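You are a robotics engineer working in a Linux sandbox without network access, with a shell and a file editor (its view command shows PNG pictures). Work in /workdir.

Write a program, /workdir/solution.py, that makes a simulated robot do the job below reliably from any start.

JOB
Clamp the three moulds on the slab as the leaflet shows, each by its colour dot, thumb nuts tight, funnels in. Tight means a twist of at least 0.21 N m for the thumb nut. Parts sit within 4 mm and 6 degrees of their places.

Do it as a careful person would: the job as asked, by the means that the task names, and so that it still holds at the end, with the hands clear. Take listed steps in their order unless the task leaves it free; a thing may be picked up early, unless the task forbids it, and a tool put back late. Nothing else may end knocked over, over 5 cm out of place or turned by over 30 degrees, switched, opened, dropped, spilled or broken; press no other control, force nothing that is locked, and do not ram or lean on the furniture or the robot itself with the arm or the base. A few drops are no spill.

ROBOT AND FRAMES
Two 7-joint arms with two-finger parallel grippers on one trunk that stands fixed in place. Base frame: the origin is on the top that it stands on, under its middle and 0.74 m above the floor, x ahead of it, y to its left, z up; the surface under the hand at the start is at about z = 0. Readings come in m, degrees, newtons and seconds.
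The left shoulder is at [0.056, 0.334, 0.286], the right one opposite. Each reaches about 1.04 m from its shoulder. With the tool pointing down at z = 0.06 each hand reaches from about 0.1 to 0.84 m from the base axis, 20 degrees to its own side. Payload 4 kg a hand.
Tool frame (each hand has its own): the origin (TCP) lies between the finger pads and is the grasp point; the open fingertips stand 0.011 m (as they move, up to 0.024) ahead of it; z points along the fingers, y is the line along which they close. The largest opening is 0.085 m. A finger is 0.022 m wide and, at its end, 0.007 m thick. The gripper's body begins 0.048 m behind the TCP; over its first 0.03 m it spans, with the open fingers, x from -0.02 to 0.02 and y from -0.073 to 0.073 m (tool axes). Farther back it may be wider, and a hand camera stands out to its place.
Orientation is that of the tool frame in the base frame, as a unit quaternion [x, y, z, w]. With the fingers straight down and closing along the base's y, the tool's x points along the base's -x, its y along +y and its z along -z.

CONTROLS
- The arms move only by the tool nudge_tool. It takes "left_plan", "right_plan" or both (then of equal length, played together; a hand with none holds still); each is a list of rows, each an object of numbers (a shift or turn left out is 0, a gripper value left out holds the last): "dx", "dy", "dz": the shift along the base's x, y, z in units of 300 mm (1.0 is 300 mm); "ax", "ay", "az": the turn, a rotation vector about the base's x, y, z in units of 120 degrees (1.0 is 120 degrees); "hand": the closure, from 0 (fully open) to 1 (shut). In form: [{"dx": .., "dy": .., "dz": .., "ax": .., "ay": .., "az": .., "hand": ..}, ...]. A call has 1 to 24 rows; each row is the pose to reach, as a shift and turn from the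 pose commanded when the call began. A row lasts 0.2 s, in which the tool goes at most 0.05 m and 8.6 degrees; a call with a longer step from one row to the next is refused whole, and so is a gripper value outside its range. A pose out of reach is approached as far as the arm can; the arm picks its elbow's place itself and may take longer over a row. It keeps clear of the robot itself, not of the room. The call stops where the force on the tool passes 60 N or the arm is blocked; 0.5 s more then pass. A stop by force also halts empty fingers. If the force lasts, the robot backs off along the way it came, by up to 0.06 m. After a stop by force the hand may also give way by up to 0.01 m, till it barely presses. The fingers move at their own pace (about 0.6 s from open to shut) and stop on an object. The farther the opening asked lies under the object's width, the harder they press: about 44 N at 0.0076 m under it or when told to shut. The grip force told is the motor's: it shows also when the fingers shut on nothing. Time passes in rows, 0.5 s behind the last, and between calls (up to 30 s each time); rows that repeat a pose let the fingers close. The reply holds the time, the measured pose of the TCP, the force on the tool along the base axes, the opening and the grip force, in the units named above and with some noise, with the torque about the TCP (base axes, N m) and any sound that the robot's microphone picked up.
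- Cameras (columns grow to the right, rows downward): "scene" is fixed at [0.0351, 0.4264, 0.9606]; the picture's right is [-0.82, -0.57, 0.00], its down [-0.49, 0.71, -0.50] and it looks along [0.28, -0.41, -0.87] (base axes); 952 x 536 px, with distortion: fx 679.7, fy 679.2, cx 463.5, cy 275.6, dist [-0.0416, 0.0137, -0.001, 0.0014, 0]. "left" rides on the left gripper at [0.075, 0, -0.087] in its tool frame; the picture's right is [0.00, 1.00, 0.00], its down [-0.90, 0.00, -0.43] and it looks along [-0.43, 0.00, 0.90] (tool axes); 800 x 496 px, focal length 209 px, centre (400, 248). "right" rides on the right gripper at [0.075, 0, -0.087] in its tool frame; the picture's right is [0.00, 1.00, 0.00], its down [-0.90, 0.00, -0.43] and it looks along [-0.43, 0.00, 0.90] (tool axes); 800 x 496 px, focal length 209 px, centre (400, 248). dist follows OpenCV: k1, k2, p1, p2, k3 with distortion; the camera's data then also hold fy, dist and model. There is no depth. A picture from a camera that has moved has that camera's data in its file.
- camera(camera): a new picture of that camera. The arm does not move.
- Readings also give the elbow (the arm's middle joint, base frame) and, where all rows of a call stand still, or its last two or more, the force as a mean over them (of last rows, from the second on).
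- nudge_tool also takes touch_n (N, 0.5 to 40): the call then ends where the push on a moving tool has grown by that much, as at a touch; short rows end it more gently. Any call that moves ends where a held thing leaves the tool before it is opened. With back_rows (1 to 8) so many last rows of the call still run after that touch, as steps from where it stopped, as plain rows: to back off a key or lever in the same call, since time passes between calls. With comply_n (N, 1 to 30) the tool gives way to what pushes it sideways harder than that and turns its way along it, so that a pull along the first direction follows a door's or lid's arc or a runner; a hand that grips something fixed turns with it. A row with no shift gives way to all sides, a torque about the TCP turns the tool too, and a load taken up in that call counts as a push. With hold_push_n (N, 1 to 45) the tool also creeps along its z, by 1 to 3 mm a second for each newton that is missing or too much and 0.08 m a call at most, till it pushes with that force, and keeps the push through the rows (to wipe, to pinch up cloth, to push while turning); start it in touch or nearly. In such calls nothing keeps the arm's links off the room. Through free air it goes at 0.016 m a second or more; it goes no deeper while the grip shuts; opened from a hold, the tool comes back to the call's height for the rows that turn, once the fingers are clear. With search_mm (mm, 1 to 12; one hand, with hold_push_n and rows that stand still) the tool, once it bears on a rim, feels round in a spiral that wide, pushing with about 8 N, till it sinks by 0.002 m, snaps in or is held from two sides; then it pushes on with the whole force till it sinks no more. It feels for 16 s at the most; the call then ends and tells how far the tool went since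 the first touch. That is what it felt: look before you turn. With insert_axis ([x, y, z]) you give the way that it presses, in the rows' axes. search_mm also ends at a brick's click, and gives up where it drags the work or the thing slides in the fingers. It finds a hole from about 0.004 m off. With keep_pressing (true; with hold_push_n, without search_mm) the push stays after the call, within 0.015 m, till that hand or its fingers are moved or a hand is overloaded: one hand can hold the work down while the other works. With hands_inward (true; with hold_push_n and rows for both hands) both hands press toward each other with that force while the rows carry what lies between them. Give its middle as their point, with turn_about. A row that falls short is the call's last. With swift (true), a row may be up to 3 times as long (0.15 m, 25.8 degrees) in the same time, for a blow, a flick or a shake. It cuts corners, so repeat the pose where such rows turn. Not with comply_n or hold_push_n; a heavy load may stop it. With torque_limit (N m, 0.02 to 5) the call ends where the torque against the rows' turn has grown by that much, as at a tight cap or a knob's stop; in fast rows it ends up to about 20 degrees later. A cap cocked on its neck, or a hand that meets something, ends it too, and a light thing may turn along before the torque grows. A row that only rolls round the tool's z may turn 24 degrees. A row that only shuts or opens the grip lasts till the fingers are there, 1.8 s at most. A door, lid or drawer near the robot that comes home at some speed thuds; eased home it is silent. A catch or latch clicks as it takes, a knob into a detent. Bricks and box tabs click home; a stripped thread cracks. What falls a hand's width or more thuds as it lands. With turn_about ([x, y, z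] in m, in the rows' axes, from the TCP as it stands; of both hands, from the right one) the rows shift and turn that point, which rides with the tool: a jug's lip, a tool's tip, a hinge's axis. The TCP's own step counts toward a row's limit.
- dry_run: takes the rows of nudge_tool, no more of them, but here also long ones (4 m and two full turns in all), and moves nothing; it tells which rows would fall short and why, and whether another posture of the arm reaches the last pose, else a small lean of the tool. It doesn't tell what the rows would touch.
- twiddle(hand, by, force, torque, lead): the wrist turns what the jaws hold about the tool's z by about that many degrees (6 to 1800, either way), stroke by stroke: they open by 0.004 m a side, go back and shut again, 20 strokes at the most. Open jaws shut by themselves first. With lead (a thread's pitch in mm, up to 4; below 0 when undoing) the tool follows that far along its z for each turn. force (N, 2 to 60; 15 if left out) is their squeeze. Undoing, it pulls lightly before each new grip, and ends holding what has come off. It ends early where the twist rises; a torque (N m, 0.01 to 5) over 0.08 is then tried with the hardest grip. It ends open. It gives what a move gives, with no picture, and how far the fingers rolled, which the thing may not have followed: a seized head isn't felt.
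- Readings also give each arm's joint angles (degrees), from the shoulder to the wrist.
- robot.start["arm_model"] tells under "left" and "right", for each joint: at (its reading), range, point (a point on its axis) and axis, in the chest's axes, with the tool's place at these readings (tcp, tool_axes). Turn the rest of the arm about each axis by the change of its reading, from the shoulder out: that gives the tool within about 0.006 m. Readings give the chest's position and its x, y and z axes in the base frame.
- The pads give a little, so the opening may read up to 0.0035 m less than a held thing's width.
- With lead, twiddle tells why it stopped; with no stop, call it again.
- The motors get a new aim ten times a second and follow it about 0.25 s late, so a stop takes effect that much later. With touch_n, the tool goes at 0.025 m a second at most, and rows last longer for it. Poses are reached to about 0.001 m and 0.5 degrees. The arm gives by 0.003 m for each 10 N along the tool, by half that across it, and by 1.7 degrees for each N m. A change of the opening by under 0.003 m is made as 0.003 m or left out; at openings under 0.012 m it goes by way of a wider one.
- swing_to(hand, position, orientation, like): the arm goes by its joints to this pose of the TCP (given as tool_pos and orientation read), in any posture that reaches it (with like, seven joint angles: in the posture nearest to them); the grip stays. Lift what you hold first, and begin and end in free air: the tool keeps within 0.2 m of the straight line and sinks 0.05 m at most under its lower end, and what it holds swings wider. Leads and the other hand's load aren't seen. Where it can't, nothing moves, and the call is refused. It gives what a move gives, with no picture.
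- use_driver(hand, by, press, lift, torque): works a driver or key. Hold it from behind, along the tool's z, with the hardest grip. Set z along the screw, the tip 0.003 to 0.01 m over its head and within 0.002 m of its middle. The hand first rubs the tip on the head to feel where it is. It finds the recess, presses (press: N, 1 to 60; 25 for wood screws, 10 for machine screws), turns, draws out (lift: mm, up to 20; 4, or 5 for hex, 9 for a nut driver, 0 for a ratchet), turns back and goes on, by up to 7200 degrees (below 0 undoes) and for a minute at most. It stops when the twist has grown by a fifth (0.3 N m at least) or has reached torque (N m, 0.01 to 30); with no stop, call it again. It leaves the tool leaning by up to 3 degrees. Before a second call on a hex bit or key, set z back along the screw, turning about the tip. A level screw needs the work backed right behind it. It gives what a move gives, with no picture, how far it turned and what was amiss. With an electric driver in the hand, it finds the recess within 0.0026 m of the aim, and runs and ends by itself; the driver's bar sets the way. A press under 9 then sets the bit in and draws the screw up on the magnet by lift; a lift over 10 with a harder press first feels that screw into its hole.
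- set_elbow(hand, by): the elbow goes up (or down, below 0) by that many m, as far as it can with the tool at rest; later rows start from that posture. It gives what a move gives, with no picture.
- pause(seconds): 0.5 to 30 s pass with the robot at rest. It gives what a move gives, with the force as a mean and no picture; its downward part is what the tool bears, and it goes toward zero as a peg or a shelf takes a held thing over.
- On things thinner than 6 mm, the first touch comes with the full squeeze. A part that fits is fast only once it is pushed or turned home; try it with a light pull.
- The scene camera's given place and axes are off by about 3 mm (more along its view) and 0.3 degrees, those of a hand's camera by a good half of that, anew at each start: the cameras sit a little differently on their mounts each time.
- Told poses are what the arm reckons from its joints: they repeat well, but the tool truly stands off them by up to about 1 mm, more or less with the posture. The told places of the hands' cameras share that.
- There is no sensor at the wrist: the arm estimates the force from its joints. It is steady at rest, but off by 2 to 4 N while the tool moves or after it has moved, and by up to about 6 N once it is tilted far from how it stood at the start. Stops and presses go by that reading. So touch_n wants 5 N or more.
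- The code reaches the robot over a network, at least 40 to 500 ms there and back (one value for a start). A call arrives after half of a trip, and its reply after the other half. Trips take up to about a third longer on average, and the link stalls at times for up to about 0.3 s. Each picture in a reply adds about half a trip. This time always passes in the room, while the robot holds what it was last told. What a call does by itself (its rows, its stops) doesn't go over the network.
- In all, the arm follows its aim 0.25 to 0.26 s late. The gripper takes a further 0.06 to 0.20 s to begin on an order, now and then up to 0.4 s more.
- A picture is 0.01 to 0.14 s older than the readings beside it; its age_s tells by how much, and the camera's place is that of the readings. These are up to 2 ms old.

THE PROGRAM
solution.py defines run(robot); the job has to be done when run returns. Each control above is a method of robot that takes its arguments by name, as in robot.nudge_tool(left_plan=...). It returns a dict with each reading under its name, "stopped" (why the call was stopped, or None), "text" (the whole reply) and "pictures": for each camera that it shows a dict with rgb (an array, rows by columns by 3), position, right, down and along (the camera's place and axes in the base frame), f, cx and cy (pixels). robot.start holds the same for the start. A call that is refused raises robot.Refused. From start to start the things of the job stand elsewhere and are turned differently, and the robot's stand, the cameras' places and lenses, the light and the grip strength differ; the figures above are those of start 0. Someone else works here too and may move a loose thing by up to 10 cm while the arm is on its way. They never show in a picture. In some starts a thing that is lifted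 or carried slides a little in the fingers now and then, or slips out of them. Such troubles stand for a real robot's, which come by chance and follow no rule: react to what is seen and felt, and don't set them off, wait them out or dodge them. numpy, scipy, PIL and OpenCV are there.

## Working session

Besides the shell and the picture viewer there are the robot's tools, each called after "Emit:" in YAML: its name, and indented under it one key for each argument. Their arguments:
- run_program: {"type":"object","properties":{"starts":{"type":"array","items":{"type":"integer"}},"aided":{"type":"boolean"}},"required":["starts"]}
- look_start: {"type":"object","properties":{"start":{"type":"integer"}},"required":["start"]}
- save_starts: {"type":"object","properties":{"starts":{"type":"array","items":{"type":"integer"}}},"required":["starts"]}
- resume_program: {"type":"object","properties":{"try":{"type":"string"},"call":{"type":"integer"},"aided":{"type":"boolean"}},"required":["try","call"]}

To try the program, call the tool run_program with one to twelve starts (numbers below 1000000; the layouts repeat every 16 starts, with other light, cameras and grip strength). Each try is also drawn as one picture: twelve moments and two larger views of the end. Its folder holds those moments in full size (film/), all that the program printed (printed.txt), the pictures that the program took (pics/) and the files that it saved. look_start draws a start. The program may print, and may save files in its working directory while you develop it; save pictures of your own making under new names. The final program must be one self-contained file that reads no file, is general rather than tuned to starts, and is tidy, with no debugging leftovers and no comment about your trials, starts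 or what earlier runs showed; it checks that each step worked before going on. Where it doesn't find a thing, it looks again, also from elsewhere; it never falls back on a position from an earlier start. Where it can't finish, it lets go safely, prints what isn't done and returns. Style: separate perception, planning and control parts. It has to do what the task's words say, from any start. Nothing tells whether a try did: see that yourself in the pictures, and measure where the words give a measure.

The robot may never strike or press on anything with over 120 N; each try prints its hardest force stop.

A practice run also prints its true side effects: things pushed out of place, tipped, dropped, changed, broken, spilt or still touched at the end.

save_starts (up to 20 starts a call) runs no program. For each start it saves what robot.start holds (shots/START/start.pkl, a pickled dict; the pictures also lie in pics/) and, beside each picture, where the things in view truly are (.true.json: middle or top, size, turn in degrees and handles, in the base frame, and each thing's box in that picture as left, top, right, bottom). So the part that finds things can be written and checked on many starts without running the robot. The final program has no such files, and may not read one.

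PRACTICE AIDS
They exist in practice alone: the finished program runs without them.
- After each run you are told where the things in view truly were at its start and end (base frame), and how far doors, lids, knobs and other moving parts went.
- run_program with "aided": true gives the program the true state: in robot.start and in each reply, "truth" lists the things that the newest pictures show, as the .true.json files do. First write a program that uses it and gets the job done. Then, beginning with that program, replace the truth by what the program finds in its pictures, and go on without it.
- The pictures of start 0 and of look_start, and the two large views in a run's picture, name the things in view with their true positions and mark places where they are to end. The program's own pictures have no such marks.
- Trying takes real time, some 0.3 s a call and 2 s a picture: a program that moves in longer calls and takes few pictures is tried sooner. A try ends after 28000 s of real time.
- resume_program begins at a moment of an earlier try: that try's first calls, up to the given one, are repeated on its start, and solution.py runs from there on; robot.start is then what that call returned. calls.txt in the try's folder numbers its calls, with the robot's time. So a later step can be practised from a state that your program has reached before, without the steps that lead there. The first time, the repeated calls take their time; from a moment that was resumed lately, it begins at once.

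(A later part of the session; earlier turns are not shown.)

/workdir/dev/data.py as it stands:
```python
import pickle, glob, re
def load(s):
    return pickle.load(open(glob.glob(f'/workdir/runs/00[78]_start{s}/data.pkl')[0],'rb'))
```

```bash
cd /workdir; md5sum solution.py dev/candidate.py; ls src; cat src/38_bench.py
```

```text
800e9127669bd49f0ba49b874b4afffa  solution.py
800e9127669bd49f0ba49b874b4afffa  dev/candidate.py
00_header.py
10_geometry.py
20_parts.py
30_perception.py
35_detection.py
36_fallen.py
38_bench.py
40_planning.py
45_transfers.py
50_control.py
60_skills.py
70_job.py
# ============================================================================
# Perception: keeping track of the parts
# ============================================================================

PARTS = ([(kind, "") for kind in ("slab", "frame", "bar", "holder", "nut", "nut", "funnel", "funnel", "funnel")]
         + [(kind, colour) for kind in ("block", "cover") for colour in COLOURS])


def area_about(point, reach):
    return [span(2 * reach, middle) for middle in point[:2]]


class Bench:
    """Where the parts are, as last seen."""

    def __init__(self):
        self.things, self.dots, self.last_seen = [], None, {}
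        self.clutter = self.scenery = None  # the latter was mapped while no part was missing

    def all(self, kind, colour=""):
        return [thing for thing in self.things if (thing.kind, thing.colour) == (kind, colour)]

    def one(self, kind, colour=""):
        return next(iter(self.all(kind, colour)), None)

    def loose(self):
        return [thing for thing in self.things if not thing.fitted and thing.kind not in ("leaflet", "slab")]

    def missing(self):
        wanted = list(PARTS)
        for thing in self.things:
            if (thing.kind, thing.colour) in wanted:
                wanted.remove((thing.kind, thing.colour))
        return wanted

    def near(self, place, reach, *without):
        """The solids of the things within reach of a point."""
        return solids_of([thing for thing in self.things if np.linalg.norm(thing.middle - place)
                          < reach + thing.shape.size[0] / 2], *without)

    def add(self, thing):
        thing.pose = self.at_rest(thing, thing.pose)
        self.things.append(thing)
        if self.clutter:
            self.clutter.forget(thing)

    def lose(self, thing):
        LOG("LOST", thing.name)
        self.things.remove(thing)
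        self.last_seen[thing.kind, thing.colour] = thing.middle

    def has_room_at(self, point):
        """Whether a lost part can have come to lie there: over the table, and not within something that stands on it."""
        return self.clutter.is_over_table(point[None]) and not (self.scenery and self.scenery.gap(point[None])[0] < -0.006)

    def at_rest(self, thing, place):
        """A fitted pose, set upright on what bears the part if it is nearly so."""
        middle, corners = apply(place, thing.shape.size[2] / 2 * Z), thing.shape.corners
        heights = supports_under(middle, self.things) if thing.kind == "funnel" else [0]
        level = shift(*middle[:2], min(heights, key=lambda height: abs(height - place[2, 3]))) @ turn(Z, yaw_of(place))
        return level if np.abs(apply(level, corners) - apply(place, corners))[:, 2].max() < 0.005 else place

    # Stock taking

    def find_missing(self, views, area=WORK_AREA):
        """Look for missing parts in their usual ways to lie; returns those found."""
        found = Finder(views, area, self.things).find(self.missing())
        for thing in found:
            self.add(thing)
        slab = self.one("slab")
        for flip in (0, 180) if slab and not self.dots else ():
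            if dots := read_dots(views, replace(slab, pose=slab.pose @ turn(Z, flip))):
                self.dots, slab.pose = dots, slab.pose @ turn(Z, flip)
                break
        return found

    def recheck(self, views):
        """Follow the slab if it has moved, and give up the loose parts that these views do not show in their places."""
        if slab := self.one("slab"):
            self.follow_slab(views, slab)
        for thing in self.loose():
            others = [other for other in self.things if other is not thing]
            if confirm(views, thing, others, spread_of(3, 3, 1, 0.2, 0.2, 2))[0] < POOR_AGREEMENT:
                self.lose(thing)

    def follow_slab(self, views, slab):
        """Find the slab again, with all that is fitted on it, where it was or not far from there."""
        yaws = yaw_of(slab.pose) + np.arange(-60, 61, 3)
        places = TopView(views, area_about(slab.middle, 0.35)).match(None, (0.003, 0.018), slab.shape.solids, yaws, 4)
        results = []
        for place in [slab.pose] + [place for place in places if distance(place, slab.pose) < 0.16]:
            others = [replace(thing, pose=place @ inverse(slab.pose) @ thing.pose) if thing.fitted else thing
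                      for thing in self.things if thing is not slab]
            results.append((*confirm(views, replace(slab, pose=place), others, spread_of(5, 5, 1, 0.2, 0.2, 2)), others))
        merit, found, others = max(results, key=lambda result: result[0] - distance(result[1].pose, slab.pose))
        LOG("follow slab", [(round(m, 2), D(*difference(slab.pose, t.pose))) for m, t, _ in results])
        if merit > GOOD_AGREEMENT + 0.1:
            solids = solids_of(others)
            self.move_slab(fit_outline(nearest_views(views, found, solids, 3), found, solids, spread_of(3, 3, 0.3, 0.1, 0.1, 1)).pose)
            self.clutter.forget(slab)

    def map_clutter(self, views):
        if not self.one("leaflet") and (leaflet := Clutter(views, self.things).find_leaflet(views)):
            self.add(leaflet)
        self.clutter = Clutter(views, self.things, self.clutter)
        if not self.missing():
            self.scenery = self.clutter

    def move_slab(self, place):
        slab = self.one("slab")
        motion = shift(*place[:2, 3]) @ turn(Z, yaw_of(place)) @ inverse(slab.pose)
        for thing in [slab] + [thing for thing in self.things if thing.fitted]:
            thing.pose = motion @ thing.pose

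    # Close looks

    def measure(self, view, thing, place, spread):
        """Fit a thing to one view, starting from a pose."""
        solids = self.near((view.eye + thing.middle) / 2, 0.2, thing)
        starts = [place @ turn(Z, spin) for spin in ((0, 20, 40) if thing.kind == "nut" else (0,))]
        return max((fit_outline([view], replace(thing, pose=start), solids, spread) for start in starts), key=lambda fit: fit.agreement)

    def check_loose(self, view, thing, trusted):
        """Fit a loose part anew; returns whether it is there, or None if too little of it shows."""
        is_long = thing.shape.size[0] > 0.1
        if tilt_of(thing.pose) < 0.01:
            spread = spread_of(4, 4, 0.7, 0.2, 0.2, 0.2 if thing.kind == "funnel" else 2 if is_long else 6)
        else:
            spread = spread_of(3, 3, 1.5, 1, 1, 1.5) if is_long else spread_of(3.5, 3.5, 2, 4, 4, 8)
        fit = self.measure(view, thing, thing.pose, spread)
        if fit.points < 0.6 * len(thing.shape.outline(apply(inverse(thing.pose), view.eye))) and not (trusted and fit.points > 25):
            return None
        LOG("loose", thing.name, "%.2f" % fit.agreement, fit.points, round(tilt_of(fit.pose))) if trusted else None
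        if fit.agreement < (SURE_AGREEMENT.get(thing.kind, POOR_AGREEMENT) if trusted and not thing.studied else POOR_AGREEMENT):
            return False
        if trusted or (fit.agreement > CLOSE_AGREEMENT and fit.errors[:2].max() < 0.001):
            thing.pose = self.at_rest(thing, fit.pose)
        return not trusted or self.shows_its_face(view, thing)

    def shows_its_face(self, view, thing):
        """Whether a part that seems to be upright is not upside down, nor the other half of its mould."""
        if quarter_turns(thing.pose) or right_way_up([view], thing) is thing:
            return True
        if thing.kind == "block" and hollowness([view], thing, 0.003) > 0:
            for half in [half for half in self.loose() if half.colour == thing.colour]:
                self.lose(half)
                self.add(Thing("cover" if half.kind == "block" else "block", half.pose, half.colour))
        return False

    def review(self, view, focus):
        """Check the loose parts about one of them, and look for any that has gone; returns whether that one showed."""
        around = [thing for thing in self.loose() if np.linalg.norm(thing.middle - focus.middle) < 0.15 + thing.shape.size[0] / 2]
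        there = {thing: self.check_loose(view, thing, thing is focus) for thing in sorted(around, key=lambda t: -t.shape.size[0])}
        gone = [thing for thing in self.things if there.get(thing) is False]
        for thing in gone:
            self.lose(thing)
        if any(tilt_of(thing.pose) < 1 for thing in gone):
            for thing in self.find_missing([view], area_about(focus.middle, 0.25)):
                if thing in self.things and self.check_loose(view, thing, True) is False and thing in self.things:
                    self.lose(thing)
        return bool(there[focus])

    def sight(self, view, anchor):
        """The pose of the thing that takes a part, as this view shows it; None if it is not there."""
        slab, motion, shown = self.one("slab"), np.eye(4), False
        steps = [(slab, 2.5)] if anchor is slab or anchor.fitted else []
        steps += [(anchor, 1 if anchor.fitted else 2.5)] if anchor is not slab else []
        for thing, play in steps:
            spread = spread_of(play, play, 0.5, 0.08, 0.08, min(play / thing.shape.size[0] / 10, 2))
            fit = self.measure(view, thing, motion @ thing.pose, spread)
            LOG("sight", thing.name, "%.2f" % fit.agreement, fit.points, D(*difference(motion @ thing.pose, fit.pose)), (fit.errors * [1e3, 1e3, 1e3, 57, 57, 57]).round(2))
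            if fit.points >= 25 and fit.agreement > GOOD_AGREEMENT:
                motion, shown = fit.cautious @ inverse(thing.pose), True
            elif fit.points >= 60 and (not shown or fit.agreement < POOR_AGREEMENT):
                return None
        return motion @ anchor.pose

    def misfit(self, view, thing):
        """Follow the slab, then tell how far a fitted part is from its place (None if too little shows), and its pose."""
        slab, wanted = self.one("slab"), thing.pose
        if (seen := self.sight(view, slab)) is not None:
            wanted = seen @ inverse(slab.pose) @ wanted
            self.move_slab(seen)
        lean = min(0.2 / thing.shape.size[0], 3)
        spin = {"nut": 8, "funnel": 0.1}.get(thing.kind, lean)
        fit = self.measure(view, thing, wanted, spread_of(1.5, 1.5, 2.5, lean, lean, spin))
        LOG("after:", thing.name, "%.2f" % fit.agreement, fit.points, D(*difference(wanted, fit.pose)), (fit.errors * [1e3, 1e3, 1e3, 57, 57, 57]).round(2))
        if fit.points < 20 or fit.agreement < SURE_AGREEMENT.get(thing.kind, POOR_AGREEMENT):
            return None if fit.points < 20 else np.inf, thing.pose
        errors = apply(fit.pose, thing.shape.corners) - apply(wanted, thing.shape.corners)
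        return max(errors[:, 2].max(), -errors[:, 2].mean() - 0.002, np.linalg.norm(errors.mean(0)[:2])), fit.pose


def estimate_mount(views, slab, solids):
    """How a hand's camera is off its told place, from views of the slab with the hand turned differently."""
    places = [view.place for view in views]
    trial, spread = Thing("slab", slab.pose), np.r_[spread_of(9, 9, 0.01, 0.03, 0.03, 3), spread_of(2, 2, 2, 0.3, 0.3, 0.3)]
    fits = [fit_outline([view], slab, solids, spread_of(5, 5, 2.5, 0.3, 0.3, 1.5)) for view in views]
    drift = np.zeros(12)
    for width in (None, 1.5, 1.0, 0.7, 0.6):
        if width is None:
            trace = [Trace([view], Thing("slab", fit.pose), solids, 3) for view, fit in zip(views, fits)]
            rates = np.vstack([np.hstack([part.rates(slab.pose), -part.rates(view.place)]) for part, view in zip(trace, views)])
            offsets = np.concatenate([(part.slopes * (part.points - apply(slab.pose @ inverse(fit.pose), part.points))).sum(1)
                                      for part, fit in zip(trace, fits)])
            drift += np.linalg.solve(rates.T @ rates + np.diag(0.16 / spread ** 2), rates.T @ offsets)
        else:
            trace = Trace(views, trial, solids, 4)
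            of_camera = np.array([trace.rates(view.place) for view in views])[trace.view_index, np.arange(len(trace.points))]
            drift += trace.solve(np.hstack([trace.rates(slab.pose), -of_camera]), spread, drift, width)[0]
        trial.pose = slab.pose @ twist(drift[:6])
        for view, place in zip(views, places):
            view.place = place @ twist(drift[6:])
    return (twist(drift[6:]), trial.pose) if trace.agreement() > GOOD_AGREEMENT else None
```

```bash
cd /workdir; cat /tmp/w/slid.py; cat dev/lib.py; cat dev/strip.py
```

```text
import sys; sys.path.insert(0,'/workdir/dev')
exec(open('/workdir/dev/lib.py').read())
import os
k=int(sys.argv[1]); out=[]
for run_ in sorted(glob.glob('/workdir/runs/027_*')+glob.glob('/workdir/runs/021_*')+glob.glob('/workdir/runs/023_*')[:6])[k::2]:
    seen=set()
    for jpg in sorted(glob.glob(run_+'/o*_*.jpg')):
        tag=jpg[:-4].split('_')[-1]
        if tag not in('pick','after'): continue
        f=jpg[:jpg.rindex('_')]+'.pkl'
        d=pickle.load(open(f,'rb')); tcp=d['tool'][:3,3]
        if tag=='after':
            fitted=[t[0] for t in d['things'] if t[3]]
            kind='bar' if 'bar' in fitted and 'nut' not in fitted else 'frame' if 'frame' in fitted and 'block' not in fitted else None
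            if not kind: continue
        v,things=loadpic(f)
        if tag=='pick':
            c=[t for t in things if not t.fitted and t.kind not in('slab','leaflet','holder')]
            if not c: continue
            t=min(c,key=lambda t:np.linalg.norm((t.middle-tcp)[:2]))
            if t.kind not in LONG: continue
        else: t=[t for t in things if t.kind==kind][0]
        b=Bench(); b.things=things
        sp=spread_of(4,4,0.7,0.2,0.2,2) if tag=='pick' else spread_of(1.5,1.5,2.5,0.7,0.7,0.7)
        fit=b.measure(v,t,t.pose,sp); solids=b.near((v.eye+t.middle)/2,0.2,t)
        t0=time.time(); xs=np.arange(-0.13,0.131,0.002); tr=[Trace([v],replace(t,pose=fit.pose@shift(x)),solids,2) for x in xs]
        ag=np.array([q.agreement() if len(q.points) else 0 for q in tr]); n=np.array([len(q.points) for q in tr]); dt=time.time()-t0
        out.append(dict(f=f,tag=tag,kind=t.kind,z=tcp[2],fit=fit.agreement,pts=fit.points,ag=ag,n=n,dt=dt))
pickle.dump(out,open(f'/tmp/w/slid{k}.pkl','wb'))
import sys, glob, pickle, time; sys.path.insert(0,'/workdir/dev')
for _f in sorted(glob.glob('/workdir/src/*.py')): exec(compile(open(_f).read(),_f,'exec'))
from data import load
LOG=DRAW=lambda *a:None
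def D(o,r): return 'd[%s] r[%s]'%(' '.join('%.1f'%v for v in np.array(o)*1e3),' '.join('%.1f'%v for v in r))
def P6(T): return D(*difference(np.eye(4),T))
_run=run
exec(open('/workdir/dev/collect.py').read().split('def run')[0])
def mkview(p,mount=np.eye(4)):
    side=p['cam']; r=p['read']
    tool=pose(r[side+'_tool_pos'],Rotation.from_quat(r[side+'_orientation']).as_matrix())
    place=pose(p['position'],Rotation.from_matrix(np.column_stack([p['right'],p['down'],p['along']])).as_matrix())
    return View(p,place@mount,tool,[s.moved(tool) for s in hand_solids(r[side+'_finger_gap'])]+TRUNK)
def draw(view,things,scale=2,solids=()):
    im=cv2.resize((255*(view.image/255).clip(0,1)**0.75).astype(np.uint8)[:,:,::-1],None,fx=scale,fy=scale,interpolation=cv2.INTER_CUBIC)
    for t in things:
        rows=t.shape.outline(apply(inverse(t.pose),view.eye)); P=apply(t.pose,rows[:,:3])
        ok=view.shows(P,[s for o in things if o is not t for s in o.solids()]+list(solids))
        for u in view.project(P[ok]): cv2.circle(im,tuple(np.round(((u+.5)*scale-.5)*4).astype(int)),4,(0,0,255),-1,shift=2)
    return im
WANTED=[(k,'') for k in('slab','frame','bar','holder','nut','nut','funnel','funnel','funnel')]+[(k,c) for k in('block','cover') for c in COLOURS]
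def mkviews(d,sel):
    ch={s:Chain(d['model'][s],np.array(d['chest'])) for s in('left','right')}; out=[]
    for p in d['shots']:
        if p['cam']=='scene' or not sel(p): continue
        v=mkview(p); v.blockers=v.blockers[:-5]+[Solid(s.place,s.half+0.006,s.is_round) for s in TRUNK]
        for s,c in ch.items():
            pts,_,tool=c.forward(np.radians(p['read'][s+'_joint angles'])[None]); pts=pts[0]
            v.blockers+=[Solid.rod(c.shoulder*[1,1,0],c.shoulder+0.06*Z,0.058),Solid.rod(pts[1],pts[3],0.065),Solid.rod(pts[3],pts[5],0.06)]
            if s!=p['cam']: v.blockers.append(Solid.rod(pts[5],apply(tool[0],0.03*Z),0.1))
        out.append(v)
    return out
def loadpic(f):
    d=pickle.load(open(f,'rb')); rgb=cv2.imdecode(d['image'],1)
    v=View(dict(rgb=rgb,f=d.get('f',209.),cx=400,cy=248),d['place'],d['tool'],[Solid(*b) for b in d['blockers']]); v.raw=rgb
    return v,[Thing(*t) for t in d['things']]
import glob,re
s=''.join(open(f).read() for f in sorted(glob.glob('/workdir/src/*.py')))
out=[l for l in s.split('\n') if not re.match(r'\s*(LOG\(|DRAW\(|for view in close: DRAW\()',l)]
s=re.sub(r'\n{4,}','\n\n\n','\n'.join(out)).rstrip('\n')+'\n'
assert not re.search(r'\b(LOG|DRAW|P6|DUMP)\b|\bD\(',s)
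compile(s,'solution.py','exec')
open('/workdir/solution.py','w').write(s); print(len(s.split('\n')),'lines; longest',max(map(len,s.split('\n'))))
```

```bash
cd /workdir; cat src/70_job.py
```

```text
# ============================================================================
# The job
# ============================================================================

MOST_TROUBLES, MOST_TRANSFERS = 9, 80  # for one step, and for the whole job


def leaflet_steps(bench):
    """The leaflet's steps in their order, each as a part's kind, its colour and its seat."""
    slab = bench.one("slab")
    yield "frame", "", Seat(slab, turns_of(shift(z=FRAME_FOOT), 2), STUD_TOP - FRAME_FOOT)
    frame = bench.one("frame")
    for colour, x in zip(bench.dots, STATIONS):
        sense = np.sign(frame.pose[:3, 0] @ slab.pose[:3, 0])
        yield "block", colour, Seat(frame, turns_of(shift(sense * x), 2), RAIL, RAIL)
    for colour in bench.dots:
        yield "cover", colour, Seat(bench.one("block", colour), turns_of(shift(z=BLOCK), 2), PIN)
    yield "bar", "", Seat(slab, turns_of(shift(z=BAR_TOP - BAR), 2), STUD_TOP - BAR_TOP + BAR)
    for x in (-STUD_X, STUD_X):
        yield "nut", "", Seat(slab, turns_of(shift(x, 0, BAR_TOP), 12), STUD_TOP - BAR_TOP, 0.0015)
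    for x in STATIONS:
        yield "funnel", "", Seat(bench.one("bar"), turns_of(shift(x, 0, BAR - SPOUT), 12), SPOUT)


def next_step(bench):
    """The first step whose seat has no part fitted in it, or None."""
    for kind, colour, seat in leaflet_steps(bench):
        if not any(thing.fitted and seat.bears(thing) for thing in bench.all(kind, colour)):
            return kind, colour, seat
    return None


def funnels_on(bench, thing):
    """The loose funnels that stand or lie on a part."""
    below = thing.solids()[0]
    return [funnel for funnel in bench.all("funnel") if not funnel.fitted and thing.kind == "bar"
            and below.gap(funnel.corners * [1, 1, 0] + below.place[2, 3] * Z).min() < 0.004]


def holder_seat(bench, funnel):
    """The holder's free holes."""
    holder, others = bench.one("holder"), [other for other in bench.all("funnel") if other is not funnel]
    if holder is None:
        raise Moved("the holder is not where it was")
    free = [x for x in STATIONS if all(np.linalg.norm((other.middle - apply(holder.pose, x * X))[:2]) > 0.04 for other in others)]
    if not free:
        raise Moved("the holder has no free hole")
    return Seat(holder, [place for x in free for place in turns_of(shift(x, 0, HOLDER - SPOUT), 12)], SPOUT)


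def work_on(fitter, kind, colour, seat):
    """Do the next thing that a step needs: find its part, clear it, turn it or seat it."""
    bench = fitter.bench
    for lost in [part for part in bench.missing() if part in bench.last_seen]:
        fitter.search(*lost)
    things = [thing for thing in bench.all(kind, colour) if not thing.fitted]
    if not things:
        fitter.search(kind, colour)
        if all(thing.fitted for thing in bench.all(kind, colour)):
            raise Trouble(f"the {f'{colour} {kind}'.strip()} is not to be found")
        return
    things = [thing for thing in things if seat.bears(thing)] or sorted(things, key=seat.distance)
    if things[0].studied and kind != "nut" and (place := seat.filled_by(things[0])) is not None:
        things[0].pose, things[0].fitted = place, True
        return
    if in_the_way := funnels_on(bench, things[0]):
        things, seat = in_the_way[:1], holder_seat(bench, in_the_way[0])
    fitter.advance(things, seat)


def assemble(fitter):
    bench, troubles, is_stale = fitter.bench, [], True
    for _ in range(MOST_TRANSFERS):
        try:
            if is_stale:
                fitter.take_stock()
            if not bench.dots:
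                raise Moved("the slab and its dots are not to be found")
            is_stale, step = False, next_step(bench)
            if step is None:
                fitter.check_funnels()
                return
            work_on(fitter, *step)
        except Trouble as trouble:
            print(trouble)
            LOG("TROUBLE", trouble)
            with suppress(Trouble):
                fitter.recover()
            troubles.append(sum(thing.fitted for thing in bench.things))
            if troubles.count(troubles[-1]) >= MOST_TROUBLES:
                return
            is_stale = isinstance(trouble, Moved) or troubles.count(troubles[-1]) % 3 == 0


def run(robot):
    fitter = Fitter(robot)
    assemble(fitter)
    for arm in fitter.arms.values():
        with suppress(Trouble):
            fitter.park(arm)
    undone = [f"{colour} {kind}".strip() for kind, colour in PARTS if kind in GRIPS]
    for thing in fitter.bench.things:
        if thing.fitted:
            undone.remove(thing.name)
    print("Not fitted: " + ", ".join(undone) if undone else "The moulds are clamped and the funnels are in.")
```

```bash
cd /workdir; grep -n "class Trace" -A125 src/30_perception.py; grep -n "AGREEMENT *=\|AGREEMENT,.*=\|^LONG" src/*.py; ls runs/036_start300034 runs/036_start300034/pics | head -150
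```

```text
88:class Trace:
89-    """A thing's outline as some views should show it, with the edges found across each of its points."""
90-
91-    STEP = 0.25  # pixels between the samples across the outline
92-
93-    def __init__(self, views, thing, solids, reach):
94-        self.offsets = np.arange(-reach, reach + self.STEP, self.STEP)
95-        parts = [self.sample(view, thing, solids) for view in views]
96-        self.points, self.slopes, self.contrast, self.strength = (np.concatenate(part) for part in zip(*parts))
97-        self.view_index = np.repeat(np.arange(len(views)), [len(part[0]) for part in parts])
98-
99-    def sample(self, view, thing, solids):
100-        rows = thing.shape.outline(apply(inverse(thing.pose), view.eye))
101-        rows = rows[view.shows(apply(thing.pose, rows[:, :3]), solids)]
102-        if not len(rows):
103-            return (np.zeros((0, 3)),) * 2 + (np.zeros((0, len(self.offsets))),) * 2
104-        points, rotation = apply(thing.pose, rows[:, :3]), thing.pose[:3, :3]
105-        pixels = view.project(points)
106-        rates = (view.project(points[:, None] + 1e-5 * np.eye(3)) - pixels[:, None]) / 1e-5
107-        normals = unit(np.einsum("ni,nij->nj", rows[:, 3:6] @ rotation.T, rates))[:, ::-1] * [1, -1]
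108-        slopes = np.einsum("nij,nj->ni", rates, normals)
109-        outward = np.where((slopes * (rows[:, 6:9] @ rotation.T)).sum(1, keepdims=True) < 0, -1, 1)
110-        normals, slopes = normals * outward, slopes * outward
111-
112-        def across(extra):
113-            return pixels[:, None] + (self.offsets + extra)[:, None] * normals[:, None]
114-
115-        inner, outer = view.colours(across(-0.5)), view.colours(across(0.5))
116-        contrast = np.where(rows[:, 9:] == MOUTH, (inner - outer).mean(2).clip(0), np.linalg.norm(outer - inner, axis=2))
117-        relative = contrast / ((inner + outer).mean(2) / 2 + 25)
118-        materials = thing.material, AKIN.get(thing.material)
119-        inside = view.is_made_of(across(-1.5), *materials) | view.is_made_of(across(-2.5), *materials)
120-        outside = ~view.is_made_of(across(2.5), thing.material) | (rows[:, 9:] != SILHOUETTE)
121-        strength = relative / (relative + 0.12) * (0.25 + inside * (0.4 + 0.35 * outside))
122-        return points, slopes, contrast, strength
123-
124-    def rates(self, frame):
125-        """Pixels by which each point crosses its edge for a shift along and a turn about a frame's axes."""
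126-        return np.hstack([self.slopes @ frame[:3, :3], np.cross(self.points - frame[:3, 3], self.slopes) @ frame[:3, :3]])
127-
128-    def search(self, rates, spread):
129-        """The step, within about twice the spread, that lays the outline on the strongest edges."""
130-        random = np.random.default_rng(0)
131-        pick = slice(None, None, len(rates) // 200 + 1)
132-        rates, rows = rates[pick], np.arange(len(rates[pick]))
133-        steps = random.standard_normal((2400, 6)) * spread * np.linspace(0, 1.3, 2400)[:, None] ** 0.3
134-        for blur in (2.0, 1.2, 0.6, 0.3):
135-            strength = ndimage.gaussian_filter1d(self.strength[pick], blur / self.STEP, axis=1)
136-            index = np.clip(np.rint((steps @ rates.T - self.offsets[0]) / self.STEP), 0, len(self.offsets) - 1)
137-            score = strength[rows, index.astype(int)].mean(1) - 0.002 * ((steps / spread) ** 2).sum(1)
138-            best = steps[np.argsort(-score)[:30]]
139-            scatter = np.linalg.cholesky(np.linalg.inv(rates.T @ rates / len(rates) / (0.4 * blur) ** 2 + np.diag(4 / spread ** 2)))
140-            steps = np.vstack([best, np.repeat(best, 30, 0) + random.standard_normal((900, 6)) @ scatter.T])
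141-        return best[0]
142-
143-    def edges(self, width):
144-        """Each point's offset to its nearest clear edge, and that edge's weight."""
145-        peaks = (self.contrast == ndimage.maximum_filter1d(self.contrast, 5, axis=1)) * self.strength
146-        peaks = peaks * np.exp(-0.5 * (self.offsets / width) ** 2)
147-        rows, index = np.arange(len(peaks)), peaks[:, 2:-2].argmax(1) + 2
148-        before, at, after = (self.contrast[rows, index + step] for step in (-2, 0, 2))
149-        fine = np.clip((before - after) / np.minimum(2 * (before - 2 * at + after), -1e-6), -0.5, 0.5)
150-        return self.offsets[index] + 2 * self.STEP * fine, self.strength[rows, index]
151-
152-    def solve(self, rates, spread, drift, width):
153-        """The robust least-squares step towards the edges, and its covariance; drift is the step so far."""
154-        offsets, weights = self.edges(width)
155-        step = np.zeros(len(spread))
156-        for _ in range(5):
157-            trust = weights ** 2 / (1 + ((offsets - rates @ step) / (0.6 * width)) ** 2) ** 2 / 0.4 ** 2
158-            covariance = np.linalg.inv(rates.T @ (rates * trust[:, None]) + np.diag(spread ** -2.0))
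159-            step = covariance @ (rates.T @ (trust * offsets) - drift / spread ** 2)
160-        return step, covariance
161-
162-    def agreement(self):
163-        """The share of the outline that lies on an edge, with the thing's colour inside it."""
164-        offsets, weights = self.edges(1.0)
165-        return float(((np.abs(offsets) < 1.1) & (weights > 0.2)).mean())
166-
167-
168-@dataclass
169-class Fit:
170-    pose: np.ndarray
171-    agreement: float = 0.0
172-    points: int = 0
173-    errors: np.ndarray = field(default_factory=lambda: np.full(6, np.inf))
174-    cautious: np.ndarray = None  # the pose moved only in the ways that the view shows well
175-
176-
177-def spread_of(x, y, z, about_x, about_y, about_z):
178-    """Standard deviations along and about a frame's axes, from millimetres and degrees."""
179-    return np.r_[np.array([x, y, z]) / 1000, np.radians([about_x, about_y, about_z])]
180-
181-
182-def fit_outline(views, thing, solids, spread, frame=None):
183-    """Fit a thing to the views, moving it along and about a frame's axes (by default the base's, at its middle)."""
184-    trial = replace(thing)
185-    frame = pose(thing.middle) if frame is None else frame
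186-    radius = np.linalg.norm(thing.shape.size) / 2
187-    nearest = max(min(np.linalg.norm(view.eye - thing.middle) for view in views), 0.08)
188-    wide = np.clip(2.2 * (spread[:3].max() + radius * spread[3:].max()) * views[0].focal / nearest, 4, 30)
189-    drift = np.zeros(6)
190-    for reach, width in ((wide, None), (5, None), (3, 1.2), (3, 0.8), (3, 0.6)):
191-        trace = Trace(views, trial, solids, reach)
192-        if len(trace.points) < 8:
193-            return Fit(thing.pose)
194-        rates = trace.rates(frame)
195-        if width is None:
196-            step = trace.search(rates, spread if reach == wide else np.minimum(spread, spread_of(1, 1, 1, 2, 2, 2)))
197-        else:
198-            step, covariance = trace.solve(rates, spread, drift, width)
199-        drift += step
200-        trial.pose = frame @ twist(drift) @ inverse(frame) @ thing.pose
201-    prior = np.diag((spread / 2.5) ** 2)
202-    cautious = frame @ twist(prior @ np.linalg.solve(prior + 20 * covariance, drift)) @ inverse(frame) @ thing.pose
203-    return Fit(trial.pose, trace.agreement(), len(trace.points), np.sqrt(np.diag(covariance)), cautious)
204-
205-
src/20_parts.py:258:LONG, SOFT, ROUND = ("frame", "bar"), ("block", "cover"), ("nut", "funnel")
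src/35_detection.py:7:POOR_AGREEMENT, GOOD_AGREEMENT, CLOSE_AGREEMENT = 0.5, 0.6, 0.8
src/35_detection.py:8:SURE_AGREEMENT = {"nut": GOOD_AGREEMENT, "funnel": 0.75}  # a round outline fits fairly well in wrong poses too
runs/036_start300034:
calls.txt
film
film.png
pics
printed.txt
solution.py

runs/036_start300034/pics:
000_left.json
000_left.png
000_right.json
000_right.png
000_scene.json
000_scene.png
005_right.json
005_right.png
007_right.json
007_right.png
010_right.json
010_right.png
012_right.json
012_right.png
015_left.json
015_left.png
017_left.json
017_left.png
020_left.json
020_left.png
022_left.json
022_left.png
026_right.json
026_right.png
029_right.json
029_right.png
031_right.json
031_right.png
037_right.json
037_right.png
039_right.json
039_right.png
051_right.json
051_right.png
054_right.json
054_right.png
057_right.json
057_right.png
070_right.json
070_right.png
074_right.json
074_right.png
076_right.json
076_right.png
089_right.json
089_right.png
091_right.json
091_right.png
096_right.json
096_right.png
106_right.json
106_right.png
110_right.json
110_right.png
112_right.json
112_right.png
127_right.json
127_right.png
129_right.json
129_right.png
132_right.json
132_right.png
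143_right.json
143_right.png
149_left.json
149_left.png
151_left.json
151_left.png
153_left.json
153_left.png
157_left.json
157_left.png
159_left.json
159_left.png
171_left.json
171_left.png
173_left.json
173_left.png
178_left.json
178_left.png
188_left.json
188_left.png
195_right.json
195_right.png
197_right.json
197_right.png
211_right.json
211_right.png
213_right.json
213_right.png
218_right.json
218_right.png
220_right.json
220_right.png
228_right.json
228_right.png
234_left.json
234_left.png
236_left.json
236_left.png
249_left.json
249_left.png
251_left.json
251_left.png
256_left.json
256_left.png
264_left.json
264_left.png
268_left.json
268_left.png
271_left.json
271_left.png
284_left.json
284_left.png
288_left.json
288_left.png
291_left.json
291_left.png
299_left.json
299_left.png
303_left.json
303_left.png
305_left.json
305_left.png
315_left.json
315_left.png
317_left.json
317_left.png
322_left.json
322_left.png
331_left.json
331_left.png
337_right.json
337_right.png
339_right.json
339_right.png
352_right.json
352_right.png
354_right.json
354_right.png
358_right.json
```

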